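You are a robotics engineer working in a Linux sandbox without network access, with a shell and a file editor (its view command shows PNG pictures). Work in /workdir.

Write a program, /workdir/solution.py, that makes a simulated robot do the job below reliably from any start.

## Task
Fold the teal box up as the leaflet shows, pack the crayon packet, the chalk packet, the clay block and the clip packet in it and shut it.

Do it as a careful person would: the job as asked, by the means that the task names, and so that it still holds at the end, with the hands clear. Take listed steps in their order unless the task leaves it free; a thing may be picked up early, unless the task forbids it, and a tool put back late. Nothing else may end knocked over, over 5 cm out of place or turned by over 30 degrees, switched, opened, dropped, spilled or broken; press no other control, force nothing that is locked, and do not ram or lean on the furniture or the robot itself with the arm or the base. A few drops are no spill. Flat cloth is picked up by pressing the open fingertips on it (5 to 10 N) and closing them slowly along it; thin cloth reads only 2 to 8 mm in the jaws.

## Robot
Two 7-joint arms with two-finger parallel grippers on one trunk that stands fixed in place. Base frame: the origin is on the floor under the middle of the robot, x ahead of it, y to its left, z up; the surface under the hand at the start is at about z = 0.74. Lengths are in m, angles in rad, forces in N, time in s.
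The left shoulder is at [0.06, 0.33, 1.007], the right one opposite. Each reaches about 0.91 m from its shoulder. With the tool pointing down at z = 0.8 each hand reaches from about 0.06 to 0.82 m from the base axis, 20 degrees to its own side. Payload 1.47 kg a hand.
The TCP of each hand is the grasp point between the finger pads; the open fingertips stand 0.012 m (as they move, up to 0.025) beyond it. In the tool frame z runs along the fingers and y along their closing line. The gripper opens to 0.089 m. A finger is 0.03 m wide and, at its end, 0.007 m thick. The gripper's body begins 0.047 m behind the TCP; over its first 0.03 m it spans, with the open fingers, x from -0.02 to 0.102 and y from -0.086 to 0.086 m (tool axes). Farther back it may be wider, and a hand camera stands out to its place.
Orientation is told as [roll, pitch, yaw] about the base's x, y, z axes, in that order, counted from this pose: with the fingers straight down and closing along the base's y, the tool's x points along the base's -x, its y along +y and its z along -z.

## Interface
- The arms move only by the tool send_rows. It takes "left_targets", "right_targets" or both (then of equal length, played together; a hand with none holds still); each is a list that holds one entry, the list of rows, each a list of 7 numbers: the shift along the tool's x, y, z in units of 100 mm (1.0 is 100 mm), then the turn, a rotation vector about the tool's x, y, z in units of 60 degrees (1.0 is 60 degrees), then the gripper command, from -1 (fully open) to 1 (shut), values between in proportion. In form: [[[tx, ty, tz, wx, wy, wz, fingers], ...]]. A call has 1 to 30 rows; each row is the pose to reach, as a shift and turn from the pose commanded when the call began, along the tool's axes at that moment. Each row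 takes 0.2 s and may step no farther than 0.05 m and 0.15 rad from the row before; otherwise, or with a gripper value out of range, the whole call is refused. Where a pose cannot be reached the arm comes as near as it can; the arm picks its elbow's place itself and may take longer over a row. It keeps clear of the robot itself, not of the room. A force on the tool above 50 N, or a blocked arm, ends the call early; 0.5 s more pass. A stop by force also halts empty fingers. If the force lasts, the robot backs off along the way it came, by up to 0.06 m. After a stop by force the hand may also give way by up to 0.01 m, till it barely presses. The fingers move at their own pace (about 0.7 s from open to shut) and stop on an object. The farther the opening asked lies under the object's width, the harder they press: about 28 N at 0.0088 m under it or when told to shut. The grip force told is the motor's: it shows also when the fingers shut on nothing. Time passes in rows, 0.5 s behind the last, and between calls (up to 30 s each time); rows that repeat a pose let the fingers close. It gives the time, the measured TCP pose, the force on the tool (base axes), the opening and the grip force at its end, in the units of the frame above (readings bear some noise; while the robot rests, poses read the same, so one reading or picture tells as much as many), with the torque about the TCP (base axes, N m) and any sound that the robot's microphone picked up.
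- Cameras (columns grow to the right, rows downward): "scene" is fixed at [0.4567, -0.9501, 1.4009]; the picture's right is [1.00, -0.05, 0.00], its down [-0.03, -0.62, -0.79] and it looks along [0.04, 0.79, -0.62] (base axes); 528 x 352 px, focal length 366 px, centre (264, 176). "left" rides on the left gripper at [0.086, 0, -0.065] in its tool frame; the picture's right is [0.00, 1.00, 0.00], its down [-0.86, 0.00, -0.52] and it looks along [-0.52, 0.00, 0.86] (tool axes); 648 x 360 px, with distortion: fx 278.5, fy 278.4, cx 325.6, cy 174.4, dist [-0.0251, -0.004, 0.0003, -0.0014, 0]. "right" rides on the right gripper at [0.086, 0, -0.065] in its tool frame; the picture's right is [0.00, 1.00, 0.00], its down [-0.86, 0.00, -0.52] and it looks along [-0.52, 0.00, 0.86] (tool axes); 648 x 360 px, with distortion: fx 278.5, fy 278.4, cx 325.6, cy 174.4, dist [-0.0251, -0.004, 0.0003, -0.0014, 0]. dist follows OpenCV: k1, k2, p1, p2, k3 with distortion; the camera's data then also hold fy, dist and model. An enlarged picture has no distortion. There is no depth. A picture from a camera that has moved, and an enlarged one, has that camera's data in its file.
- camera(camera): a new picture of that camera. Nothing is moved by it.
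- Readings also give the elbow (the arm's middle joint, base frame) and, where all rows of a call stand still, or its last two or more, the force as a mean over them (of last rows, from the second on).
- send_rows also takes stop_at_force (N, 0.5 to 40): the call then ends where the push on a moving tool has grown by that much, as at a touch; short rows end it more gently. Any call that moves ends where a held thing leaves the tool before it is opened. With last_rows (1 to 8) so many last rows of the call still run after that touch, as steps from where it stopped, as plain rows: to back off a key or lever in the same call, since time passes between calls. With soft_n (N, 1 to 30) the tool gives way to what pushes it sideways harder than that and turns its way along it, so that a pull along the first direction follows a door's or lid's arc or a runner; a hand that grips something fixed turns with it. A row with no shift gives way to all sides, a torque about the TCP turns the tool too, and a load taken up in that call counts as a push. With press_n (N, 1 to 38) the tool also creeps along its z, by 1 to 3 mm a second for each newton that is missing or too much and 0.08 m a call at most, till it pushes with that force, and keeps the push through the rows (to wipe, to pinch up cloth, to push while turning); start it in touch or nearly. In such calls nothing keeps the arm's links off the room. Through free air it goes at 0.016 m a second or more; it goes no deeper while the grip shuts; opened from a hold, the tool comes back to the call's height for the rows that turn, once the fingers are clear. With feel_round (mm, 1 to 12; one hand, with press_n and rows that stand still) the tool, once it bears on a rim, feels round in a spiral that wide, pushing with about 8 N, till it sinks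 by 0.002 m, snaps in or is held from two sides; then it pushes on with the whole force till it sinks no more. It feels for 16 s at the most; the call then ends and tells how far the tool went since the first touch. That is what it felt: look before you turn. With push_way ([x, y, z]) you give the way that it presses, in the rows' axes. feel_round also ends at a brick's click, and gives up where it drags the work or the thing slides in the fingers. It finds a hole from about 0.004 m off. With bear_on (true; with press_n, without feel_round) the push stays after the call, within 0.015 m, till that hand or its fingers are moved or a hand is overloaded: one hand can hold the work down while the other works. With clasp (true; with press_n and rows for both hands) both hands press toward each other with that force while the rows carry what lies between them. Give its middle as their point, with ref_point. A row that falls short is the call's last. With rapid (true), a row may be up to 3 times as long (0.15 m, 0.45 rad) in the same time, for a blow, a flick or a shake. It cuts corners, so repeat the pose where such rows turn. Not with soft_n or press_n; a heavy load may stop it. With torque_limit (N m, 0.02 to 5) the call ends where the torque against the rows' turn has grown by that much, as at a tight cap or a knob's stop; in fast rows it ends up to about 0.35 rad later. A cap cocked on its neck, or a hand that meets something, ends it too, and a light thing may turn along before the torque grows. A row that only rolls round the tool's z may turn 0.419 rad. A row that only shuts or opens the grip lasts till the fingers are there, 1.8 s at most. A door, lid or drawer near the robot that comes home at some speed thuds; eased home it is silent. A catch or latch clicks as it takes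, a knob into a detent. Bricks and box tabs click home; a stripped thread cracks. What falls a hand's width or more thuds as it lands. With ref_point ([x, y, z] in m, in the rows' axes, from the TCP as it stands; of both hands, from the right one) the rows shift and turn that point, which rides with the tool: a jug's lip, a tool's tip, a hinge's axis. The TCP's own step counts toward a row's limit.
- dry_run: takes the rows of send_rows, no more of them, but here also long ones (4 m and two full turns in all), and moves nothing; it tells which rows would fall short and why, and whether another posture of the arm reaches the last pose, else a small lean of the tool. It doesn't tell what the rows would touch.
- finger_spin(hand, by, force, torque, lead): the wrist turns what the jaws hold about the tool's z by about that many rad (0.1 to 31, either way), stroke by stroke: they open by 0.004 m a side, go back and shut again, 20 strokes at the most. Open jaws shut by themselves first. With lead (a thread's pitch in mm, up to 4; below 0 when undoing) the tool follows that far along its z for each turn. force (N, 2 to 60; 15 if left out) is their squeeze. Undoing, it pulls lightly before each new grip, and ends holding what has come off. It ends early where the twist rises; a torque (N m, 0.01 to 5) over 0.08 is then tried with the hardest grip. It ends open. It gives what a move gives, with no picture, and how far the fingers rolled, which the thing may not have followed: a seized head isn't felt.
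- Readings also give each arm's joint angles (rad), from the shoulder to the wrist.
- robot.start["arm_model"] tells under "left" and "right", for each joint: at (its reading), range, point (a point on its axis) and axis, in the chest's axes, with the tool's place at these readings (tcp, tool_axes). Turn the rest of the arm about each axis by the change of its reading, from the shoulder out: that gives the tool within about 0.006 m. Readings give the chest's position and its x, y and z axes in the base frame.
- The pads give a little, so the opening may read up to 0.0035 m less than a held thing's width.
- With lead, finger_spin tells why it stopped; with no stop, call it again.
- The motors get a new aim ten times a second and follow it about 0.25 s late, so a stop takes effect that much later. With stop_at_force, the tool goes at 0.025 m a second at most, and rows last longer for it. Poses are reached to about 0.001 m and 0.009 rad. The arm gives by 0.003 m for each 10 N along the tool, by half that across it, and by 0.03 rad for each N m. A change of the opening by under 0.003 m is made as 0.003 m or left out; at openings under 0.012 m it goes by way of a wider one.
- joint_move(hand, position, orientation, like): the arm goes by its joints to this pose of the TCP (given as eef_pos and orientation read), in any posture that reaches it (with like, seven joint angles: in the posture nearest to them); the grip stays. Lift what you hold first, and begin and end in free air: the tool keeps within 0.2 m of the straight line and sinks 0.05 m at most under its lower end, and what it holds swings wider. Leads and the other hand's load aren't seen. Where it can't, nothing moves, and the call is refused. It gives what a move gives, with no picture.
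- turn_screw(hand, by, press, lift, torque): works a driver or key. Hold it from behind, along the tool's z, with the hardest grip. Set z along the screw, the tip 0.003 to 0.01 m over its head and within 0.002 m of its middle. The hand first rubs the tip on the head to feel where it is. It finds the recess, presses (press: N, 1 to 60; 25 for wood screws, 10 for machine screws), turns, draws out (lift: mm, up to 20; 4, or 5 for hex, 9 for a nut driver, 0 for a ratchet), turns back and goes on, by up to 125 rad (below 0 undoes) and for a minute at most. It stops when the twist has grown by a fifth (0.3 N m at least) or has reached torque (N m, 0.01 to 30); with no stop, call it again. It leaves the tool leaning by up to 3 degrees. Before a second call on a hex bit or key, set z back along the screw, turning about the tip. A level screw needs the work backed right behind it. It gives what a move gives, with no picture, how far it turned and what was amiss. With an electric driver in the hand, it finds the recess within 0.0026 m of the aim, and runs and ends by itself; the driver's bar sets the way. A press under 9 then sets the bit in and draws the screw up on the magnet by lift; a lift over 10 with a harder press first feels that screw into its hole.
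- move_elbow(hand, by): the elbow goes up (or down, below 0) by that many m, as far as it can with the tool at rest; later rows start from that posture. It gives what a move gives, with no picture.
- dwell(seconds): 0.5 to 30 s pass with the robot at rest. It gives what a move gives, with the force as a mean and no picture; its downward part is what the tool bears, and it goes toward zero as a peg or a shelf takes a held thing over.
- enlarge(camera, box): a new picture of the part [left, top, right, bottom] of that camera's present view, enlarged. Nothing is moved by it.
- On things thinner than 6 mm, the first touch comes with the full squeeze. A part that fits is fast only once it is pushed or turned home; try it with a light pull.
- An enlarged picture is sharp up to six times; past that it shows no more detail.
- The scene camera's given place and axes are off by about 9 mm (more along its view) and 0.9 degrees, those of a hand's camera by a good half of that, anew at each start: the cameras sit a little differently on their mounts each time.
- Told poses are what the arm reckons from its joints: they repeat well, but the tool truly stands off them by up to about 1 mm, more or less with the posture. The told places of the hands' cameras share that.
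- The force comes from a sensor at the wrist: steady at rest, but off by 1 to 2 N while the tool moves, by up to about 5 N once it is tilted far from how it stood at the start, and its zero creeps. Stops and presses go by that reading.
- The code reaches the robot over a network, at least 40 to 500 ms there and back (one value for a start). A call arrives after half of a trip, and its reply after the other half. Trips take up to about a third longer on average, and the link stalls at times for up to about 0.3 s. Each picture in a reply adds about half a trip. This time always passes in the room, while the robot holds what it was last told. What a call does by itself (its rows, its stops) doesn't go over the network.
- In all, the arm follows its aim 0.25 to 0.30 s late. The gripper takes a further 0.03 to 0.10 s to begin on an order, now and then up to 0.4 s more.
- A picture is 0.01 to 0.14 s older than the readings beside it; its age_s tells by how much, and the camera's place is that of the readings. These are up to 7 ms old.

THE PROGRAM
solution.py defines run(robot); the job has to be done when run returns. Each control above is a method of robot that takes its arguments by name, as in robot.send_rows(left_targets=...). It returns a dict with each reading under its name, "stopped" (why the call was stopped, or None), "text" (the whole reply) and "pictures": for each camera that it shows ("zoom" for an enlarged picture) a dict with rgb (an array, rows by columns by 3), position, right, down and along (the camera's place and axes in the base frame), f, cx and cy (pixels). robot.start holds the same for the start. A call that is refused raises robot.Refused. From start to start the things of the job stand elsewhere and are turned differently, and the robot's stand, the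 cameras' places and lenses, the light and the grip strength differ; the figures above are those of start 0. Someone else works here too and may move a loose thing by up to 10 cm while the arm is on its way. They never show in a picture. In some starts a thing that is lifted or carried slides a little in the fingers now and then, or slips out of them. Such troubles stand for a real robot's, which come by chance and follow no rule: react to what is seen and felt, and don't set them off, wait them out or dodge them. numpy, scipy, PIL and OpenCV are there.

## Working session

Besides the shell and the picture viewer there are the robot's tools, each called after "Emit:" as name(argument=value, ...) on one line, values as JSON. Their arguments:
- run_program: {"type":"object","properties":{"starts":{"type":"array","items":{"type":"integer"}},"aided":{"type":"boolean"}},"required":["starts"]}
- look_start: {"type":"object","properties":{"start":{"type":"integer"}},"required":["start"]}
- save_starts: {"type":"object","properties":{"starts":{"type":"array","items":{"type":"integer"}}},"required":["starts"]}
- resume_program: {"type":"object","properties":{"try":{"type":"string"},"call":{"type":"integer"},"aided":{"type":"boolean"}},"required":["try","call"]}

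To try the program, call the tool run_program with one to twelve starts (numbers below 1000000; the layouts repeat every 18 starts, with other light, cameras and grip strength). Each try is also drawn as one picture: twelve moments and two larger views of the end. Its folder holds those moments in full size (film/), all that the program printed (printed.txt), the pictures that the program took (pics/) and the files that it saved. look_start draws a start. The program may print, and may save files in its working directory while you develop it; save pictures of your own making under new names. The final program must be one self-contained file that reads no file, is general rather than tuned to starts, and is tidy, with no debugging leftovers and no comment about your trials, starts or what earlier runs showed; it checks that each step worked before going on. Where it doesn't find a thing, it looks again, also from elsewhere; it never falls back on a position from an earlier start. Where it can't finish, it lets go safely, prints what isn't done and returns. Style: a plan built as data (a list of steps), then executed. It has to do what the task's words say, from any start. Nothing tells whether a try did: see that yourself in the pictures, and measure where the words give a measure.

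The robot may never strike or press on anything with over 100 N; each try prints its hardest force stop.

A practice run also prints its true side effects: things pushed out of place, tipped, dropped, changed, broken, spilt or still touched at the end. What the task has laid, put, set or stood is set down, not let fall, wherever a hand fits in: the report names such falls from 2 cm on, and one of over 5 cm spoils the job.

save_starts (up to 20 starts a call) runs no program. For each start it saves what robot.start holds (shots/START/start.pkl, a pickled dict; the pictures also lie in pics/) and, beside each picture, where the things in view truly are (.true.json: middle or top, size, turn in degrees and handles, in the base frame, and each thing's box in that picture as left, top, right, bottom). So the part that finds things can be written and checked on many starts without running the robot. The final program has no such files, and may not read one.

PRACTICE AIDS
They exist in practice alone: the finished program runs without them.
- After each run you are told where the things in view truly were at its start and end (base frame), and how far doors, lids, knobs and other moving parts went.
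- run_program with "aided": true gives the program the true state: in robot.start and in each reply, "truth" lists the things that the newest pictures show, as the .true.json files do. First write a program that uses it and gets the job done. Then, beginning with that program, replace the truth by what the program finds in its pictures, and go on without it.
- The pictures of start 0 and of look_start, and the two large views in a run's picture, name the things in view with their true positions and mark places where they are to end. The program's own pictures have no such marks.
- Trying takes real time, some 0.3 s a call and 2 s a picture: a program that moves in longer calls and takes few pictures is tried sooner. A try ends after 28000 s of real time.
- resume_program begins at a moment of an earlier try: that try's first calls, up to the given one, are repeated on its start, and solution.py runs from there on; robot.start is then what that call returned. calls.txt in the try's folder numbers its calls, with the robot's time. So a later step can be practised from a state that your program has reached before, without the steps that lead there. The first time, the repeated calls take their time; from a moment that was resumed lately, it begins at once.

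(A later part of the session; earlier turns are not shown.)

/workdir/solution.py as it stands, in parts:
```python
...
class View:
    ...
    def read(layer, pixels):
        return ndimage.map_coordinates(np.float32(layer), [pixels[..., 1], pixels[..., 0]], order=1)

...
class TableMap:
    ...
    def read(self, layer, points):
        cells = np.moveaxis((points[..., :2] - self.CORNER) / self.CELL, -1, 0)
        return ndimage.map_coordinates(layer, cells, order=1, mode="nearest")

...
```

```bash
cd /workdir && cat src/d_job.py
```

```text
# ---------------------------------------------------------------- the job

Hold = namedtuple("Hold", "hand spot lean width camera", defaults=(30, None))
Crease = namedtuple("Crease", "prise_at push_at camera push rest lean dwell")
Room = namedtuple("Room", "outline reached")

CREASES = {
    "side": Crease(50, -20, -V, 161, 84, 12, 8),
    "wing": Crease(-215, -262, -V, 166, 89, 12, 5),
    "flap": Crease(0, 0, U, 120, 57, 20, 3),
}
ROOM_FOR_FRONT = Room([(0, 234), (115, 234), (195, 150), (195, -150), (155, -290), (95, -361), (0, -361)],
                      [(0, 50, 690)])
ROOM_FOR_LID = Room([(0, 120), (125, 120), (150, 60), (195, -170), (195, -300), (95, -390), (0, -390)],
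                    [(48, -38, 690), (50, -180, 770)])
OVERVIEW = {"left": (480, 230, 1090), "right": (460, -230, 1090)}
CALIBRATION = {"right": ((V, (0, -150, 170)), (U, (0, -20, 150)), (-V, (0, -170, 170))),
               "left": ((-V, (-20, 120, 190)), (U, (-20, 110, 150)), (V, (0, 190, 170)))}
FRONT_ROLLED = {"front wall": 90, "wall top": 85, "inner wall": 94}
MISMATCH_LIMIT = 900


class Job:
    def __init__(self, robot):
        self.robot, self.arms = robot, Arms(robot)
        self.mounts = {hand: np.zeros(6) for hand in HANDS}
        self.box = None
        self.doubt = {}
        self.room = None
        self.held = None
        self.push = {}
        self.clicks_before_roll = 0

    def at(self, axes, point, anchor=(0, 0, 0)):
        """The tool pose that brings the tool's `anchor` to a point of the box frame."""
        return self.box.pose @ frame(axes, np.asarray(point, float) - axes @ anchor)

    def way(self, direction):
        return self.box.pose[:3, :3] @ direction

    def where(self, hand, anchor):
        """Where the tool's `anchor` really is, in the box frame."""
        return carry(np.linalg.inv(self.box.pose) @ self.arms.pose(hand), anchor)

    def follow(self, hand, path, **options):
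        if not self.arms.move(hand, path, **options):
            raise Failed(f"the {hand} hand was stopped: {self.arms.reply['stopped']}")

    # ------------------------------------------------------------ looking

    def view(self, hand):
        return View(self.robot.camera(camera=hand)["pictures"][hand], self.mounts[hand])

    def overview(self, hand, shift=(0, 0, 0)):
        self.arms.travel(hand, frame(aim(U, -31 * U), np.add(OVERVIEW[hand], shift)), OPEN, height=300)
        return self.view(hand)

    def stand_by(self, hand, v=None):
        """Takes a hand to its own end of the box, from where it sees the box."""
        camera = V if hand == "left" else -V
        v = v or (190 if hand == "left" else -170)
        self.arms.travel(hand, self.at(aim(camera), (0, v, 170)), OPEN, height=self.clear_height())

    def clear_height(self):
        return 230 if self.box.angles["back wall"] > 20 else 110

    def fits(self, box, view):
        return box is not None and box.error < 1.5 and mismatch(box, view) < MISMATCH_LIMIT

    def search(self, view, yaws):
        box = search_box(self.box and self.box.angles, view, yaws)
        return box and fit_box(box, [view], self.doubt, reaches=(25, 12, 6, 3), slack=50)

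    def look(self, hand, states=()):
        """Brings the box up to date from a new picture. `states` are other ways it may be folded."""
        view = self.view(hand)
        guess = self.box
        if states:
            costs = [mismatch(guess.folded(state), view) + 15 * index for index, state in enumerate(states)]
            guess = guess.folded(states[np.argmin(costs)])
        box = fit_box(guess, [view], self.doubt, reaches=(16, 8, 4, 3))
        if not self.fits(box, view):
            box = self.search(view, self.box.place[2] + np.arange(-40, 41, 10))
        if not self.fits(box, view):
            raise Failed("the box does not look as expected")
        self.box = box
        return view

    def measure(self, hand, name, expected, lowest=0):
        """Looks how far a panel is folded now."""
        self.doubt[name] = 10
        angles = sorted(np.arange(lowest, 121, 10), key=lambda angle: abs(angle - expected))
        self.look(hand, [{name: angle} for angle in [expected, *angles]])
        return self.box.angles[name]

    def find_box(self):
        """Finds the box from above, wherever it lies. Gives the overviews, by hand."""
        for shift in ((0, 0, 0), (50, 80, 30), (-50, -100, 30)):
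            views = {hand: self.overview(hand, shift) for hand in HANDS}
            for view in (views["right"], views["left"]):
                box = self.search(view, np.arange(0, 360, 15))
                if box and box.error < 3 and mismatch(box, view) < 3 * MISMATCH_LIMIT:
                    self.box = box
                    return views
        raise Failed("the box was not found")

    def survey(self):
        """Finds the blank, and from it how each camera sits on its hand."""
        overviews = self.find_box()
        for hand, spots in CALIBRATION.items():
            views = [overviews[hand]]
            for camera, point in spots:
                self.arms.travel(hand, frame(aim(camera), carry(self.box.pose, point)), OPEN)
                views.append(self.view(hand))
            box = fit_box(self.box, views, {}, reaches=(20, 10, 5, 3, 3), mounts=[self.mounts[hand]])
            if not all(self.fits(box, view) for view in views):
                self.mounts[hand][:] = 0
                raise Failed("the pictures of the blank do not agree")
            self.box = box

    # ------------------------------------------------------------ holding and sliding

    def hold(self, hold):
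        """Presses the card to the table with one hand, and takes the other to where it can watch."""
        if hold is self.held:
            return
        self.release()
        hand, watcher = hold.hand, OTHER[hold.hand]
        self.stand_by(watcher, min(-170, hold.spot[1] - 160) if watcher == "right" else None)
        axes = aim(-hold.lean if hold.camera is None else hold.camera, hold.lean)
        corner = flank(axes, hold.lean, hold.width)
        for _ in range(3):
            planned = self.box.place
            self.arms.travel(hand, self.at(axes, (*hold.spot, 70), corner), hold.width, height=110)
            self.look(watcher)
            if self.box.distance(planned) < 8:
                break
        else:
            raise Failed("the box keeps moving")
        free = self.at(axes, (*hold.spot, 8), corner)
        self.follow(hand, [(free, hold.width)], speed=60, stop_at_force=8)
        unloaded = self.arms.force(hand)[2]
        # The arm yields away from its shoulder under load, so it presses slightly toward it.
        down = -Z - 0.4 * unit((free[:3, 3] - SHOULDER[hand]) * (1, 1, 0))
        touching = shifted(free, -5 * Z)
        self.arms.pressing[hand] = (free, free)
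        self.held = hold
        self.follow(hand, [(touching, hold.width), (shifted(touching, 8 * down), hold.width)], speed=25, rest=2)
        force = self.arms.force(hand)[2] - unloaded
        pressed = shifted(touching, (8 + np.clip((30 - force) / max(force / 7, 1.1), 0, 19)) * down)
        self.follow(hand, [(pressed, hold.width)], speed=25, rest=2)
        self.arms.pressing[hand] = (free, pressed)
        if self.arms.force(hand)[2] - unloaded < 15:
            raise Failed("the holding hand does not press")
        self.look(watcher)
        if self.box.distance(planned) > 12:
            raise Failed("the box has moved")

    def release(self):
        self.held = None
        for hand in list(self.arms.pressing):
            free, _ = self.arms.pressing.pop(hand)
            self.arms.move(hand, [(free, self.arms.opening[hand])], speed=60)
            self.arms.nudge(hand, 65 * Z)

    def make_room(self, room):
        """Slides the box to where the hands have room around it and can reach it."""
        self.room = room
        self.release()
        table = TableMap(list(self.find_box().values()))
        goal = table.best_place(*room)
        self.stand_by("right")
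        self.stand_by("left")
        for _ in range(4):
            self.look("right")
            trouble = table.trouble(np.array([self.box.place, goal]), *room)
            if trouble[0] < trouble[1] + 3 or self.box.distance(goal) < 6:
                return
            self.slide(goal)
            self.stand_by("right")
        raise Failed("the box does not slide into place")

    def slide(self, goal, width=70):
        start = self.box.place
        step = np.append(goal[:2] - start[:2], wrapped(goal[2] - start[2]))
        grasp = frame(aim(-V), (0, -45, tip(width)[2]))
        self.arms.travel("right", shifted(self.box.pose @ grasp, 65 * Z), width)
        self.follow("right", [(shifted(self.box.pose @ grasp, 8 * Z), width)], speed=60, stop_at_force=8)
        self.follow("right", [(shifted(self.box.pose @ grasp, 1.5 * Z), width)], speed=30)
        parts = np.linspace(0, 1, 2 + int(self.box.distance(goal) / 14))[1:]
        path = [(shifted(table_frame(*start + part * step) @ grasp, 1.5 * Z), width) for part in parts]
        self.follow("right", path, speed=80, wait=4, rest=1, press_n=7)
        self.arms.nudge("right", 70 * Z)
        self.box = Box(goal, self.box.angles)

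    # ------------------------------------------------------------ folding

    def prise(self, hand, edge, outward, camera, arc, force, width):
        """Presses a finger pad against a flat panel's edge, and lifts the edge along the arc."""
        axes = aim(camera, 6 * outward)
        finger = pad(axes, outward, width)
        self.arms.travel(hand, self.at(axes, edge + 5 * outward + 14 * Z, finger), width)
        self.follow(hand, [(self.at(axes, edge + out * outward - 1.5 * Z, finger), width) for out in (5, -2)],
                    speed=25, stop_at_force=25)
        start = self.arms.aimed[hand]
        path = [(shifted(start, self.way(inward * -outward + up * Z)), width) for inward, up in arc]
        self.follow(hand, path, wait=7, press_n=force, push_way=list(start[:3, :3].T @ self.way(-outward)))

    def crease(self, name):
        """Folds a side, a wing or the flap so far over that it springs back to where it belongs."""
        hand, panel, crease = "right", PANELS[name], CREASES[name.split()[-1]]
        outward, length = panel.outward, panel.length
        across = 1 - np.abs(outward) - Z
        hinge = panel.hinge * np.abs(outward)
        axes = aim(crease.camera, crease.lean * outward)
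        finger = pad(axes, outward, 30)

        def touch(angle, extra=(0, 0, 0)):
            """The pad lifts the panel's edge first; past upright its tip pushes on the panel's back."""
            back = hinge + crease.push_at * across + CARD / 2 * (Z + raised(outward, angle - 90))
            edge = back + length * raised(outward, angle)
            if angle < 90 - crease.lean:
                point = edge + axes[:, 2] * min(14, edge[2] - 4)
            else:
                point = edge - 14 * raised(outward, angle)
            return self.at(axes, point + extra, finger), 30

        def sweep(first, last):
            return [touch(angle) for angle in np.linspace(first, last, int(abs(last - first) / 12) + 2)]

        if self.box.angles[name] >= crease.rest:
            return
        watch = self.where(hand, (0, 0, 0))[1]
        bypass = self.at(aim(crease.camera), hinge + (length + 5) * outward + 130 * Z + (watch + 40) * V * across)
        if across[1]:
            self.arms.travel(hand, bypass, 44)
        start = max(18, self.box.angles[name])
        if self.box.angles[name] < 18:
            angles = np.radians([1.5, 3.5, 6, 9, 13, 17, 22, 27, 32, 37, 42])
            self.prise(hand, hinge + crease.prise_at * across + length * outward, outward, crease.camera,
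                       zip(length * (1 - np.cos(angles)), length * np.sin(angles)), 14, 44)
            self.arms.nudge(hand, self.way(28 * outward - 10 * Z), speed=80, rest=1)
            self.follow(hand, [touch(start, 9 * outward)], speed=80)
        else:
            self.arms.travel(hand, touch(start, 12 * outward)[0], 30)
        push = self.push.setdefault(name, crease.push)
        self.follow(hand, sweep(start, push), speed=80, rest=1)
        self.arms.dwell(crease.dwell)
        end = crease.rest - 10
        self.follow(hand, sweep(push, end) + [touch(end, 45 * Z)], speed=100)
        if across[1]:
            self.arms.travel(hand, bypass, OPEN)
        self.stand_by(hand, watch)
        for ear in (child for child in PANELS if PANELS[child].parent == name):
            self.box.angles[ear], self.doubt[ear] = -15, 15
        angle = self.measure(hand, name, crease.rest + 4)
        if angle < crease.rest:
            if angle > crease.rest - 20:
                self.push[name] = min(push + 1.5 * (crease.rest + 4 - angle), crease.push + 12)
            return self.again(f"the {name} stands at only {angle:.0f} degrees")

    @staticmethod
    def again(reason):
        raise Failed(reason)

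    def twist_ear(self, name):
        """Takes an ear by its upper edge and turns it about its hinge, well past square."""
        hand, ear = "right", PANELS[name]
        outward = PANELS[ear.parent].outward
        sense = np.cross(outward, ear.outward)[2]
        axes = aim(-sense * V, 2 * outward)

        def grasp(angle, width, height=29):
            swing = turn(-axes[:, 2], sense * angle)
            return self.at(swing @ axes, ear.hinge - height * axes[:, 2] + 52 * swing @ ear.outward, tip(0)), width

        if self.box.angles[name] > 70:
            return
        start = max(self.box.angles[name], -20)
        self.arms.travel(hand, grasp(start, 56, 66)[0], 56)
        self.follow(hand, [grasp(start, 56)], speed=80, stop_at_force=8)
        self.follow(hand, [grasp(start, 0)], rest=3)
        gripped = 1 < self.arms.width(hand) < 6
        if gripped:
            self.follow(hand, [grasp(angle, 0) for angle in np.linspace(start, 150, 23)], rest=25)
            gripped = 1 < self.arms.width(hand) < 6
            self.follow(hand, [grasp(angle, 0) for angle in np.linspace(150, 90, 9)[1:]])
            start = 90
        self.follow(hand, [grasp(start, 24)], rest=1)
        self.follow(hand, [grasp(start, 24, 72)], speed=100)
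        self.stand_by(hand)
        if self.measure(hand, name, 80 if gripped else start, lowest=-40) < 60 or not gripped:
            raise Failed(f"the {name} did not fold in")

    def raise_front(self):
        """Curls the inner wall up, takes it between the fingers and pulls the front wall up by it."""
        hand, hinge = "left", PANELS["front wall"].hinge
        if self.box.angles["front wall"] > 25:
            return
        heights = np.array([1.5, 3, 5, *range(8, 53, 4)])
        self.prise(hand, 196.5 * V, V, U, zip(0.0085 * heights ** 2, heights), 15, 36)
        self.arms.nudge(hand, self.way(42 * V - 25 * Z), speed=80, rest=1)
        axes = aim(U, 15 * V)
        curl = ((203, 3), (192, 3), (187, 7), (181, 19), (171, 30), (159, 38), (149, 41))
        self.follow(hand, [(self.at(axes, (0, v, z), pad(axes, V, 36)), 36) for v, z in curl], speed=60, rest=1)

        def grasp(angle, lean, width=0, height=31):
            axes = aim(U, lean * V)
            point = hinge + 53.1 * raised(V, angle) + (height - 2.5 * min(1, angle / 30)) * raised(V, 90 - lean)
            return self.at(axes, point, tip(0)), width

        self.follow(hand, [grasp(0, 15, 24, 40), grasp(0, 15, 16), grasp(0, 15)], rest=3)
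        gripped = 1 < self.arms.width(hand) < 6
        if gripped:
            self.follow(hand, [grasp(angle, 15 - angle / 6) for angle in np.linspace(0, 90, 13)], speed=80, rest=5)
            self.follow(hand, [grasp(angle, 0) for angle in (80, 70, 60, 52)] + [grasp(52, 0, 30)], speed=80, rest=1)
        self.arms.grip(hand, 30)
        self.arms.nudge(hand, 45 * Z, speed=100)
        self.stand_by(hand)
        self.look_at_front(hand, (40, 24, 3))
        if not gripped or self.box.angles["front wall"] < 25:
            raise Failed("the front wall did not come up")

    def look_at_front(self, hand, expected):
        self.doubt.update(dict.fromkeys(FRONT_ROLLED, 10))
        states = (expected, (90, 85, 94), (51, 56, 38), (40, 24, 3), (45, 45, 15), (0, 25, 8), (0, 12, 0), (0, 0, 0))
        self.look(hand, [dict(zip(FRONT_ROLLED, state)) for state in states])

    def roll_front(self):
        """Pushes the front wall upright, rolls the inner wall down inside it and clicks its tabs home."""
        hand = "left"

        def stroke(*waypoints):
            return [(self.at(aim(U, lean * V), (0, v, z), pad(aim(U, lean * V), -V, width)), width)
                    for v, z, width, lean in waypoints]

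        clicks = self.arms.clicks
        if self.box.angles["front wall"] < 80:
            self.arms.travel(hand, stroke((160, 100, 0, 25))[0][0], 0)
            self.follow(hand, stroke((150, 62, 0, 25)), speed=120)
            self.follow(hand, stroke((125, 62, 0, 25), (105, 68, 0, 25), (85, 70, 0, 28), (70, 72, 0, 30),
                                     (68, 72, 45, 30), (50, 67, 45, 30), (47, 57, 45, 22), (46, 47, 45, 15),
                                     (48, 36, 42, 10), (53, 27, 37, 5), (58, 20, 31, 0), (62, 13, 27, 0)),
                        speed=40, rest=1)
            for pinch in ((65, 11, 24, 0), (70, 11, 19, 0), (76, 11, 13, 0), (82, 11, 0, 0), (82, 14, 0, 0),
                          (82, 17, 0, 0), (82, 20, 0, 0)):
                self.follow(hand, stroke(pinch), speed=50, rest=2)
                if self.arms.width(hand) < 13:
                    break
            self.follow(hand, stroke((68, 19, 30, 0)), speed=80, rest=1)
            self.follow(hand, stroke((68, 80, 30, 0)), speed=80)
            self.stand_by(hand)
            self.look_at_front(hand, (90, 78, 101))
            if self.box.angles["front wall"] < 80:
                raise Failed("the inner wall sprang back")
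        self.arms.travel(hand, self.at(aim(V), (0, 82, 64), tip(60)), 60, height=100)
        for height in (52, 46, 42):
            self.follow(hand, [(self.at(aim(V), (0, 82, height), tip(60)), 60)], speed=30, rest=2)
            if height < 50 and self.arms.clicks >= clicks + 2:
                break
        self.arms.nudge(hand, 40 * Z, speed=80)
        self.stand_by(hand)
        self.look_at_front(hand, tuple(FRONT_ROLLED.values()))
        if self.arms.clicks == clicks or self.box.angles["front wall"] < 80:
            raise Failed("the tabs did not click home")
        self.box.angles.update(FRONT_ROLLED)
        self.doubt.update(dict.fromkeys(FRONT_ROLLED, 2))

    def lid_push(self, angle, extra=(0, 0, 0)):
        """The pose in which the right hand's fingers bear on the lid's back, near its free edge."""
        axes = aim(-V, -25 * V)
        edge = (PANELS["back wall"].hinge + 53.1 * raised(-V, min(angle, 90)) + 162.5 * raised(-V, angle)
                + CARD / 2 * raised(-V, angle - 90))
        point = edge + 28 * (axes[:, 2] if angle < 65 else -raised(-V, angle))
        return self.at(axes, point + extra, flank(axes, V, 50)), 50

    def raise_back(self):
        """Lifts lid and back wall by the flap, then pushes them upright to crease the back wall."""
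        hand = "right"

        def grasp(angle, width=0, height=18):
            axes = aim(U, (angle - 20) * V)
            point = PANELS["back wall"].hinge + 215.5 * raised(-V, angle) - height * axes[:, 2]
            return self.at(axes, point, tip(0)), width

        if self.box.angles["back wall"] + self.box.angles["lid"] < 15:
            self.arms.travel(hand, grasp(0, 46, 58)[0], 46)
            self.follow(hand, [grasp(0, 46)], speed=80, stop_at_force=8)
            self.follow(hand, [grasp(0)], rest=3)
            if not 1 < self.arms.width(hand) < 6:
                self.arms.grip(hand, 46)
                raise Failed("the flap was missed")
            self.follow(hand, [grasp(angle) for angle in np.linspace(0, 62, 11)], speed=120, rest=1)
            self.follow(hand, [grasp(angle) for angle in (50, 40, 30)] + [grasp(30, 50)], speed=100, rest=1)
            self.follow(hand, [grasp(30, 50, 65)], speed=100)
            self.box.angles.update({"back wall": 13, "lid": 6})
        start = self.box.angles["back wall"] + self.box.angles["lid"] - 2
        self.arms.travel(hand, self.lid_push(start, -35 * V)[0], 50, height=220)
        self.follow(hand, [self.lid_push(angle) for angle in np.linspace(start, 105, 13)], speed=120, rest=8)
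        self.follow(hand, [self.lid_push(angle) for angle in np.linspace(105, 40, 10)] + [self.lid_push(40, -30 * V)],
                    speed=150)
        self.release()
        self.stand_by("left")
        self.doubt.update({"back wall": 10, "lid": 6})
        self.look("left", [{"back wall": wall, "lid": lid} for wall, lid in ((41, 6), (33, 6), (49, 8), (22, 6), (13, 6), (0, 0))])
        if self.box.angles["back wall"] < 25:
            raise Failed("the back wall did not stay up")
```

```bash
cd /workdir && cat src/e_pack.py build.py dev.py mock.py
```

```text
    # ------------------------------------------------------------ packing

    def is_packed(self, packet, seen):
        corners = (np.mgrid[:2, :2, :1].reshape(3, -1).T - (0.5, 0.5, 0)) * packet.size
        inside = carry(np.linalg.inv(self.box.pose) @ frame(turn(Z, seen.yaw), seen.foot), corners)
        off_slot = np.linalg.norm(inside.mean(axis=0)[:2] - packet.slot)
        return seen.miss < 2 and off_slot < 6 and (np.abs(inside[:, :2] + (0, 2)) < (88, 68)).all()

    def above_packet(self, packet, seen, height):
        """The pose with the fingertips `height` above what the packet lies on."""
        bearing_ = wrapped(seen.yaw + 17, 180) - 17
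        return frame(aim(heading(bearing_)), seen.foot + (height + tip(packet.size[1])[2]) * Z)

    def find_packet(self, packet):
        """Looks for a packet from high up, then from close by until it is seen to lie still."""
        hand = "left"
        lookouts = [frame(aim(U), (520, 170, 1000)), frame(aim(U, -31 * U), OVERVIEW[hand]),
                    self.at(aim(U), (0, 30, 230)), frame(aim(-V), (520, 150, 1020)), frame(aim(V), (520, 150, 1020))]
        for lookout in lookouts:
            self.arms.travel(hand, lookout, OPEN, height=150)
            seen = sight_packet(self.view(hand), packet)
            for _ in range(3):
                if seen is None:
                    break
                self.arms.travel(hand, self.above_packet(packet, seen, 80), OPEN)
                before, seen = seen, sight_packet(self.view(hand), packet)
                if seen and seen.miss < 2.5 and np.linalg.norm(seen.foot - before.foot) < 25:
                    return seen
        raise Failed("the packet was not found")

    def pick(self, packet, seen):
        hand, width = "left", packet.size[1]
        inside = np.abs(carry(np.linalg.inv(self.box.pose), seen.foot)[:2]).max() < 100
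        opening = width + (10 if inside else 22)
        self.arms.travel(hand, self.above_packet(packet, seen, 40), opening, height=90)
        self.arms.move(hand, [(self.above_packet(packet, seen, 3), opening)], speed=60, stop_at_force=4)
        if self.arms.pose(hand)[2, 3] > self.above_packet(packet, seen, 10)[2, 3]:
            raise Failed("a finger landed on something")
        if abs(self.arms.grip(hand, width - 10) - width + 1) > 4:
            self.arms.grip(hand, opening)
            raise Failed("the packet was missed")

    def pack(self, name):
        """Takes a packet from where it lies and sets it down at its place in the box."""
        hand, packet = "left", PACKETS[name]
        width = packet.size[1]
        seen = self.find_packet(packet)
        if self.is_packed(packet, seen):
            return
        self.pick(packet, seen)

        def over_slot(height, shift=(0, 0, 0)):
            return self.at(aim(U), np.add((*packet.slot, CARD + 3 + height), shift), tip(width))

        self.arms.travel(hand, over_slot(62), width - 10, height=over_slot(62)[2, 3] - TABLE)
        view, planned = self.view(hand), self.box.place
        box = fit_box(self.box, [view], self.doubt)
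        held = sight_packet(view, packet, TABLE + CARD + 62)
        if self.arms.width(hand) < width - 6:
            raise Failed("the packet slipped from the fingers")
        shift = np.zeros(3)
        if held and held.miss < 2.5:
            shift[0] = np.clip(packet.slot[0] - carry(np.linalg.inv(self.box.pose), held.foot)[0], -25, 25)
        self.follow(hand, [(over_slot(62, shift), width - 10), (over_slot(24, shift), width - 10)], speed=80)
        self.arms.move(hand, [(over_slot(-3, shift), width - 10)], speed=40, stop_at_force=4)
        self.arms.grip(hand, width + 7)
        self.follow(hand, [(over_slot(85, shift), width + 7), (over_slot(100), OPEN)], speed=120, rest=1)
        seen = sight_packet(self.view(hand), packet, TABLE + CARD)
        if seen is None or not self.is_packed(packet, seen):
            raise Failed(f"the {name} does not lie at its place")

    # ------------------------------------------------------------ shutting

    def shut(self):
        raise Failed("not written")

    # ------------------------------------------------------------ after trouble

    def let_go(self):
        """Takes the hands off the card and up."""
        for hand in HANDS:
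            if hand not in self.arms.pressing:
                self.arms.grip(hand, min(OPEN, max(24, self.arms.width(hand) + 8)))
                self.arms.nudge(hand, max(0, TABLE + 110 - self.arms.aimed[hand][2, 3]) * Z, speed=100)
        self.release()


Step = namedtuple("Step", "goal action thing hold", defaults=(None, None))
HOLD_FOR_BACK_EARS = Hold("left", (20, 122), 30 * V, 60)
HOLD_FOR_FRONT = Hold("right", (0, -55), -25 * V, 30, -V)
PLAN = [
    Step("find the blank", Job.survey),
    Step("slide the blank clear", Job.make_room, ROOM_FOR_FRONT),
    Step("fold the right side up", Job.crease, "right side", Hold("left", (55, 50), 25 * V)),
    Step("fold the left side up", Job.crease, "left side", Hold("left", (-45, 50), 25 * V)),
    Step("fold the left back ear in", Job.twist_ear, "left back ear", HOLD_FOR_BACK_EARS),
    Step("fold the right back ear in", Job.twist_ear, "right back ear", HOLD_FOR_BACK_EARS),
    Step("fold the left front ear in", Job.twist_ear, "left front ear", Hold("left", (-80, 190), 35 * V, 10)),
    Step("fold the right front ear in", Job.twist_ear, "right front ear", Hold("left", (85, 190), 35 * V, 10)),
    Step("fold the front wall up", Job.raise_front, None, HOLD_FOR_FRONT),
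    Step("roll the inner wall down", Job.roll_front, None, HOLD_FOR_FRONT),
    Step("slide the box within reach", Job.make_room, ROOM_FOR_LID),
    Step("fold the right wing", Job.crease, "right wing", Hold("left", (50, -185), 25 * V)),
    Step("fold the left wing", Job.crease, "left wing", Hold("left", (-45, -185), 25 * V)),
    Step("fold the flap", Job.crease, "flap", Hold("left", (0, -180), 25 * V, 0, U)),
    Step("fold the back wall up", Job.raise_back, None, Hold("left", (0, 30), 22 * V, 40)),
    *(Step(f"pack the {name}", Job.pack, name) for name in PACKETS),
    Step("shut the lid", Job.shut),
]


def perform(job, step):
    if step.hold:
        job.hold(step.hold)
    step.action(job, *([] if step.thing is None else [step.thing]))


def run(robot):
    job = Job(robot)
    for index, step in enumerate(PLAN):
        for attempt in range(3):
            try:
                perform(job, step)
                break
            except (Failed, robot.Refused) as trouble:
                print(f"Could not {step.goal}: {trouble}")
                job.let_go()
        else:
            print("Not done:", ", ".join(rest.goal for rest in PLAN[index:]))
            return
    print("The box is folded, packed and shut.")
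"""build.py [final] | build.py FIRST LAST [RUN]  -> solution.py"""
import sys,json,glob,re
parts=[open('/workdir/src/'+f).read().strip('\n') for f in('a_base.py','b_vision.py','b2_table.py','c_arms.py','d_job.py','e_pack.py')]
src='\n\n\n'.join(parts[:5])+'\n\n'+parts[5]+'\n'
if sys.argv[1]!='final':
    first,last=int(sys.argv[1]),int(sys.argv[2]); state=None
    if len(sys.argv)>3:
        d=glob.glob(f'/workdir/runs/{sys.argv[3]}')[0]
        i,t,state=[s for s in map(json.loads,open(d+'/states.txt')) if s[0]==first][-1]
        calls=[l for l in open(d+'/calls.txt')]
        print('state time',t); 
        for l in calls:
            m=re.findall(r'(\d+\.\d+) s',l) or re.findall(r'(\d+\.\d+)',l)
            if m and abs(float(m[0])-t)<2.5: print(l.strip()[:100])
    src+=open('/workdir/dev.py').read().replace('__FIRST__',str(first)).replace('__LAST__',str(last)).replace('__STATE__',repr(state)).replace('__FILE__','True')
open('/workdir/solution.py','w').write(src)


# ================================================================ development wrapper
import json as _json, sys as _sys, traceback as _tb
_FIRST, _LAST, _STATE = __FIRST__, __LAST__, __STATE__
_log = open('log.txt', 'w', buffering=1) if __FILE__ else _sys.stdout
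_T = {'t': 0, 'truth': {}, 'job': None, 'n': 0}
_short = lambda n: ''.join(w[0] for w in n.replace('teal box ', '').replace('lid wing', 'wing').replace('lid flap', 'flap').split())
def _say(*a): print('%4.0f' % _T['t'], *a, file=_log)
def _r(a, k=1): return ' '.join('%.*f' % (k, x) for x in np.ravel(a))
def _wrap_robot(robot):
    class R:
        start, Refused = robot.start, robot.Refused
        def __getattr__(s, name):
            def call(**kw):
                r = getattr(robot, name)(**kw); _T['t'] = r.get('time_s', _T['t']); _T['n'] += 1
                if 'truth' in r:
                    _T['truth'].update({t['name']: t for t in r['truth']})
                extra = [l for l in r['text'].split('\n') if 'heard' in l or 'stopped' in l or 'short' in l]
                if extra: _say('    >>', ' | '.join(extra)[:150])
                return r
            return call
    return R()
def _angles():
    a = {_short(n): t['now'] for n, t in _T['truth'].items() if 'now' in t}; old = _T.get('shown', {})
    ch = {k: v for k, v in a.items() if abs(v - old.get(k, 0)) >= 2}; _T['shown'] = {**old, **ch}
    return ' '.join('%s%.0f' % kv for kv in ch.items())
_mb = Arms.move_both
def _move_both(s, paths, **kw):
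    ok = _mb(s, paths, **kw); job = _T['job']; f = _sys._getframe(1); names = []
    while f and len(names) < 3:
        if f.f_code.co_name not in ('move', 'follow', 'nudge', 'grip'): names.append('%s:%d' % (f.f_code.co_name, f.f_lineno))
        f = f.f_back
    for h in paths:
        off = np.linalg.norm(s.pose(h)[:3, 3] - s.aimed[h][:3, 3]); F = s.force(h)
        if job.box is not None and (not names[0].startswith('travel') or off > 3):
            _say('  ', names[0], h[0], _r(job.where(h, tip(s.width(h)))), 'w%.1f' % s.width(h), 'F', _r(job.box.pose[:3, :3].T @ F, 0), 'off%.0f' % off if off > 3 else '', '' if ok else 'STOP', _angles())
    return ok
Arms.move_both = _move_both
_fits = Job.fits
def _fits2(s, box, view):
    ok = _fits(s, box, view)
    if box is not None:
        b = _T['truth'].get('teal box'); tr = {_short(n): t['now'] for n, t in _T['truth'].items() if 'now' in t}
        e = _r([box.place[0] - 1000 * b['centre'][0], box.place[1] - 1000 * b['centre'][1], wrapped(box.place[2] - b['yaw'] - 180)]) if b else ''
        d = ' '.join('%s%.0f' % (_short(n), box.angles[n]) + ('/%.0f' % tr[_short(n)] if _short(n) in tr else '') for n in s.doubt
                     if abs(box.angles[n] - (s.box.angles[n] if s.box else 0)) > 1.5 or abs(box.angles[n] - tr.get(_short(n), box.angles[n])) > 4)
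        _say(' LOOK' if ok else ' BADLOOK', '#%d' % _T['n'], _r(box.place), '|', e, '| e%.2f n%d m%.0f' % (box.error, len(box.gaps), mismatch(box, view)), d)
    return ok
Job.fits = _fits2
_sp = sight_packet
def sight_packet(view, packet, level=None):
    g = _sp(view, packet, level); n = [k for k in PACKETS if PACKETS[k] is packet][0]; t = _T['truth'].get(n)
    _say(' SIGHT #%d' % _T['n'], n[:5], None if g is None else _r(g.foot) + ' y%.0f m%.1f' % (g.yaw, g.miss), '|',
         _r([*(g.foot - 1000 * np.array(t['centre']) + [0, 0, packet.size[2] / 2]), wrapped(g.yaw - t['yaw'] - 90, 180)]) if g and t else '')
    return g
_perform = perform
def _state(job):
    return dict(mounts={h: job.mounts[h].round(3).tolist() for h in HANDS}, place=job.box.place.round(2).tolist(), angles={k: round(float(v), 1) for k, v in job.box.angles.items()},
                doubt=job.doubt, held=None if job.held is None else [i for i, s in enumerate(_ALL) if s.hold is job.held][0],
                room=None if job.room is None else int(job.room is ROOM_FOR_LID),
                pressing={h: [p.round(5).tolist() for p in v] for h, v in job.arms.pressing.items()},
                aimed={h: job.arms.aimed[h].round(6).tolist() for h in HANDS}, opening={h: float(job.arms.opening[h]) for h in HANDS})
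def perform(job, step):
    i = [k for k, s in enumerate(_ALL) if s is step][0]
    if _T['job'] is None and _STATE:
        S = _STATE; job.box = Box(S['place'], S['angles']); job.doubt = S['doubt']; job.held = None if S['held'] is None else _ALL[S['held']].hold
        job.room = None if S['room'] is None else (ROOM_FOR_FRONT, ROOM_FOR_LID)[S['room']]
        for h in HANDS: job.mounts[h][:] = S['mounts'][h]; job.arms.aimed[h] = np.array(S['aimed'][h]); job.arms.opening[h] = S['opening'][h]
        job.arms.pressing = {h: tuple(np.array(p) for p in v) for h, v in S['pressing'].items()}
    _T['job'] = job
    _say('STEP', i, step.goal, '#%d' % _T['n'])
    try:
        _perform(job, step)
    except Exception as e:
        _say('FAILED', i, repr(e)); raise
    if __FILE__:
        with open('states.txt', 'a') as f: print(_json.dumps([i + 1, _T['t'], _state(job)]), file=f)
_ALL = list(PLAN); PLAN[:] = _ALL[_FIRST:_LAST]
_run = run
def run(robot):
    _T['t'] = robot.start.get('time_s', 0)
    _run(_wrap_robot(robot))
"""kinematic stand-in: checks row limits, reach, joint ranges and hand-to-hand clearance"""
import numpy as np,pickle,json,sys,runpy
from scipy.spatial.transform import Rotation as Rot
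R0=np.diag([-1.,1,-1])
class Refused(Exception): pass
def rv(a,t):
    K=np.array([[0,-a[2],a[1]],[a[2],0,-a[0]],[-a[1],a[0],0]]); return np.eye(3)+np.sin(t)*K+(1-np.cos(t))*K@K
class Arm:
    def __init__(s,m,c):
        s.at=np.array(m['at']); s.ax=np.array(m['axis']); s.ax/=np.linalg.norm(s.ax,axis=1)[:,None]; s.pt=np.array(m['point'])+c; s.rg=np.array(m['range'])
        s.tcp=np.array(m['tcp'])+c; s.R=np.array(m['tool_axes']).T; s.q=s.at.copy()
    def fk(s,q):
        R=np.eye(3);p=np.zeros(3);A=[];P=[]
        for i in range(7):
            A.append(R@s.ax[i]);P.append(R@s.pt[i]+p)
            r=rv(s.ax[i],q[i]-s.at[i]); p=p+R@(s.pt[i]-r@s.pt[i]); R=R@r
        M=np.eye(4);M[:3,:3]=R@s.R;M[:3,3]=R@s.tcp+p
        return M,np.array(A),np.array(P)
    def ik(s,G):
        q=s.q.copy()
        for it in range(25):
            M,A,P=s.fk(q); e=np.r_[G[:3,3]-M[:3,3],0.3*Rot.from_matrix(G[:3,:3]@M[:3,:3].T).as_rotvec()]
            if np.abs(e).max()<1e-4 and it>0: break
            J=np.vstack([np.cross(A,M[:3,3]-P).T,0.3*A.T]); Ji=J.T@np.linalg.inv(J@J.T+1e-4*np.eye(6)); dq=Ji@e
            if it==0:
                up=np.r_[np.cross(A[:3],P[3]-P[:3])[:,2],0,0,0,0]; dq+=(np.eye(7)-Ji@J)@up*0.5
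            q=np.clip(q+dq*min(1,0.3/np.abs(dq).max()),s.rg[:,0],s.rg[:,1])
        s.q=q; return np.linalg.norm(e[:3]),np.linalg.norm(e[3:])/0.3
def tipz(w): return 12+np.sqrt(55**2-(w/2-9)**2)-42.01
def boxes(w):
    t=tipz(w); h=w/2
    B=[]
    for sg in(-1,1):
        B+=[(-15,15,*sorted((sg*h,sg*(h+6))),t-9,t),(-16,16,*sorted((sg*h,sg*(h+15))),t-48,t-9),(-16,16,*sorted((sg*h,sg*(h+30))),t-58,t-48)]
    B+=[(-20,20,-min(55+h,86),min(55+h,86),-80,t-58),(-40,40,-55,55,-150,-48),(20,104,-22,22,-85,-47),(-62,-20,-20,20,-125,-70),(-48,48,-48,48,-290,-150)]
    return np.array(B,float)
def cloud(M,w):
    pts=[]
    for b in boxes(w):
        g=[np.linspace(b[2*i],b[2*i+1],int((b[2*i+1]-b[2*i])/14)+2) for i in range(3)]
        pts.append(np.stack(np.meshgrid(*g),-1).reshape(-1,3))
    return np.vstack(pts)/1000@M[:3,:3].T+M[:3,3]
def dist(M,w,pts):
    p=(pts-M[:3,3])@M[:3,:3]*1000; b=boxes(w)
    d=np.maximum(b[None,:,0::2]-p[:,None],p[:,None]-b[None,:,1::2])
    return (np.linalg.norm(np.maximum(d,0),axis=2)+np.minimum(d.max(2),0)).min()
class Robot:
    Refused=Refused
    def __init__(s,n):
        s.start=pickle.load(open(f'/workdir/shots/{n}/start.pkl','rb')); s.n=n
        tr={}
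        for c in('scene','left','right'):
            for t in json.load(open(f'/workdir/shots/{n}/pics/000_{c}.true.json'))['things']: tr[t['name']]=t
        s.tr=list(tr.values()); s.start['truth']=s.tr
        s.arm={h:Arm(s.start['arm_model'][h],np.array(s.start['chest position'])) for h in('left','right')}
        s.cmd={}; s.w={h:89. for h in s.arm}; s.t=0; s.calls=0
        for h in s.arm:
            M=np.eye(4);M[:3,:3]=Rot.from_euler('xyz',s.start[h+'_orientation']).as_matrix()@R0;M[:3,3]=s.start[h+'_eef_pos']; s.cmd[h]=M
        s.at=dict(s.cmd); s.f={h:0 for h in s.arm}
    def reply(s):
        r={'stopped':None,'text':'','time_s':s.t,'truth':s.tr,'pictures':{}}
        for h,a in s.arm.items():
            M=s.at[h]; r.update({h+'_eef_pos':list(M[:3,3]),h+'_orientation':list(Rot.from_matrix(M[:3,:3]@R0).as_euler('xyz')),h+'_contact_force':[0,0,s.f[h]],h+'_torque':[0,0,0],h+'_gripper_width':s.w[h]/1000,h+'_grip_force':0,h+'_joint angles':list(a.q)})
        return r
    def camera(s,camera): s.calls+=1; return dict(s.reply(),pictures=s.start['pictures'])
    def dwell(s,seconds): s.t+=seconds; s.calls+=1; return s.reply()
    def send_rows(s,left_targets=None,right_targets=None,**kw):
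        json.dumps([left_targets,right_targets,kw])
        rows={h:np.array(t[0]) for h,t in(('left',left_targets),('right',right_targets)) if t}; base=dict(s.cmd); s.calls+=1
        n=len(next(iter(rows.values()))); assert 1<=n<=30; worst={}
        def note(k,v): worst[k]=min(worst.get(k,1e9),v)
        for i in range(n):
            for h,L in rows.items():
                D=np.eye(4);D[:3,:3]=Rot.from_rotvec(L[i,3:6]*np.pi/3).as_matrix();D[:3,3]=L[i,:3]/10; G=base[h]@D; S=np.linalg.inv(s.cmd[h])@G
                r=Rot.from_matrix(S[:3,:3]).as_rotvec()
                if np.linalg.norm(S[:3,3])>0.05 or np.linalg.norm(r)>(0.419 if np.abs(r[:2]).max()<1e-4 else 0.15): raise Refused('step %s'%h)
                s.cmd[h]=G; s.w[h]=(1-L[i,6])*44.5; G=G.copy(); pen=0.743-cloud(G,s.w[h])[:,2].min(); s.f[h]=max(0,pen*1900)
                G[2,3]+=max(0,pen); s.at[h]=G; e=s.arm[h].ik(G)
                if e[0]>0.002 or e[1]>0.02: note(h+' short mm',-e[0]*1000); note(h+' short deg',-np.degrees(e[1]))
                q=s.arm[h].q
                if abs(q[6])>2.85: note(h+' j7',-abs(q[6]))
                if q[3]<3.2 and np.linalg.norm(s.arm[h].fk(q)[2][4]-s.arm[h].pt[0])>0.635: note(h+' stretched',-np.linalg.norm(s.arm[h].fk(q)[2][4]-s.arm[h].pt[0]))
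            d=dist(s.at['left'],s.w['left'],cloud(s.at['right'],s.w['right']))
            if d<20: note('hands',d)
            P={h:s.arm[h].fk(s.arm[h].q)[2] for h in s.arm}
            seg={h:np.vstack([np.linspace(P[h][3],P[h][4],12),np.linspace(P[h][4],P[h][6],4)]) for h in P}
            d=min(np.linalg.norm(seg['left'][:,None]-seg['right'][None],axis=2).min()*1000-100,dist(s.at['left'],s.w['left'],seg['right'])-50,dist(s.at['right'],s.w['right'],seg['left'])-50)
            if d<25: note('arms',d)
        s.t+=0.2*n+0.6
        if worst: print('   MOCK call',s.calls,'t=%.0f'%s.t,{k:round(float(v),3) for k,v in worst.items()})
        return s.reply()
if __name__=='__main__':
    for n in sys.argv[1:]:
        r=Robot(int(n)); runpy.run_path('/workdir/solution.py')['run'](r); print('== start',n,'calls',r.calls,'t %.0f'%r.t)
```

```bash
cd /workdir && python3 build.py 0 19 && python3 -c "import ast;ast.parse(open('solution.py').read())"
```

```text
(no output)
```

Emit:
run_program(starts=[9], aided=true)

```text
start 9: the program ran to its end; ended at 424 s after 212 calls; force stops 0; side effects: none; picture: runs/043_start9/film.png
truly, at the start (base frame, m): teal box middle [0.515, -0.069, 0.741], turned 179.0 degrees; crayon packet middle [0.727, 0.292, 0.757], turned 118.0 degrees; teal box inside top [0.515, -0.071, 0.743], turned 179.0 degrees; chalk packet middle [0.686, 0.371, 0.759], turned 118.0 degrees; clay block middle [0.612, 0.231, 0.758], turned 118.0 degrees; clip packet middle [0.57, 0.311, 0.758], turned 118.0 degrees; teal box back wall middle [0.512, -0.182, 0.741], turned to -0.0 degrees (shut 90.0, open 0.0); teal box right side middle [0.387, -0.066, 0.741], turned to 0.0 degrees (shut 90.0, open 0.0); teal box right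 back ear middle [0.384, -0.178, 0.741], turned to 0.0 degrees (shut 90.0, open 0.0); teal box front wall middle [0.518, 0.044, 0.741], turned to -0.0 degrees (shut 90.0, open 0.0); teal box left side middle [0.643, -0.072, 0.741], turned to 0.0 degrees (shut 90.0, open 0.0); teal box left back ear middle [0.64, -0.185, 0.741], turned to 0.0 degrees (shut 90.0, open 0.0); teal box wall top middle [0.519, 0.074, 0.741], turned to -0.0 degrees (shut 90.0, open 0.0); order board middle [0.649, 0.301, 0.744], turned 118.0 degrees; teal box right front ear middle [0.39, 0.047, 0.741], turned to -0.0 degrees (shut 90.0, open 0.0); teal box lid middle [0.509, -0.29, 0.741], turned to 0.0 degrees (shut 90.0, open 0.0)
truly, at the end (base frame, m): teal box middle [0.509, -0.093, 0.741], turned -179.0 degrees; crayon packet middle [0.727, 0.292, 0.757], turned 118.0 degrees; teal box inside top [0.509, -0.095, 0.743], turned -179.0 degrees; chalk packet middle [0.686, 0.371, 0.759], turned 118.0 degrees; clay block middle [0.612, 0.231, 0.758], turned 118.0 degrees; clip packet middle [0.57, 0.311, 0.758], turned 118.0 degrees; teal box right back ear middle [0.437, -0.179, 0.769], turned to 86.8 degrees (shut 90.0, open 0.0); teal box inner wall middle [0.507, 0.045, 0.808], turned to 1.4 degrees (shut 90.0, open 0.0); teal box left back ear middle [0.583, -0.177, 0.769], turned to 87.3 degrees (shut 90.0, open 0.0); teal box back wall middle [0.51, -0.207, 0.742], turned to 0.2 degrees (shut 90.0, open 0.0); teal box right side middle [0.407, -0.094, 0.768], turned to 88.3 degrees (shut 90.0, open 0.0); teal box left side middle [0.612, -0.092, 0.768], turned to 87.1 degrees (shut 90.0, open 0.0); teal box wall top middle [0.507, 0.034, 0.781], turned to 24.0 degrees (shut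 90.0, open 0.0); teal box right front ear middle [0.435, -0.009, 0.769], turned to 86.8 degrees (shut 90.0, open 0.0); teal box front wall middle [0.508, 0.013, 0.76], turned to 42.5 degrees (shut 90.0, open 0.0); teal box left front ear middle [0.582, -0.008, 0.769], turned to 87.2 degrees (shut 90.0, open 0.0)
truly, parts that move: teal box back wall turns from 90 (shut) to 0 (open) degrees: -0 at the start, -0.9 to 1.8 on the way, 0.2 at the end; teal box right side turns from 90 (shut) to 0 (open) degrees: 0 at the start, 0 to 154.8 on the way, 88.3 at the end; teal box right back ear turns from 90 (shut) to 0 (open) degrees: 0 at the start, -58.8 to 149.7 on the way, 86.8 at the end; teal box front wall turns from 90 (shut) to 0 (open) degrees: -0 at the start, -0.1 to 86.1 on the way, 42.5 at the end; teal box left side turns from 90 (shut) to 0 (open) degrees: 0 at the start, 0 to 146.9 on the way, 87.1 at the end; teal box left back ear turns from 90 (shut) to 0 (open) degrees: 0 at the start, -27.9 to 150 on the way, 87.3 at the end; teal box wall top turns from 90 (shut) to 0 (open) degrees: -0 at the start, -0.3 to 49.9 on the way, 24 at the end; teal box right front ear turns from 90 (shut) to 0 (open) degrees: -0 at the start, -58.8 to 149.5 on the way, 86.8 at the end
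Could not fold the right side up: the right side stands at only 9 degrees
Could not fold the front wall up: the box does not look as expected
Could not fold the front wall up: the box does not look as expected
Could not fold the front wall up: the box does not look as expected
Not done: fold the front wall up, roll the inner wall down, slide the box within reach, fold the right wing, fold the left wing, fold the flap, fold the back wall up, pack the crayon packet, pack the chalk packet, pack the clay block, pack the clip packet
```

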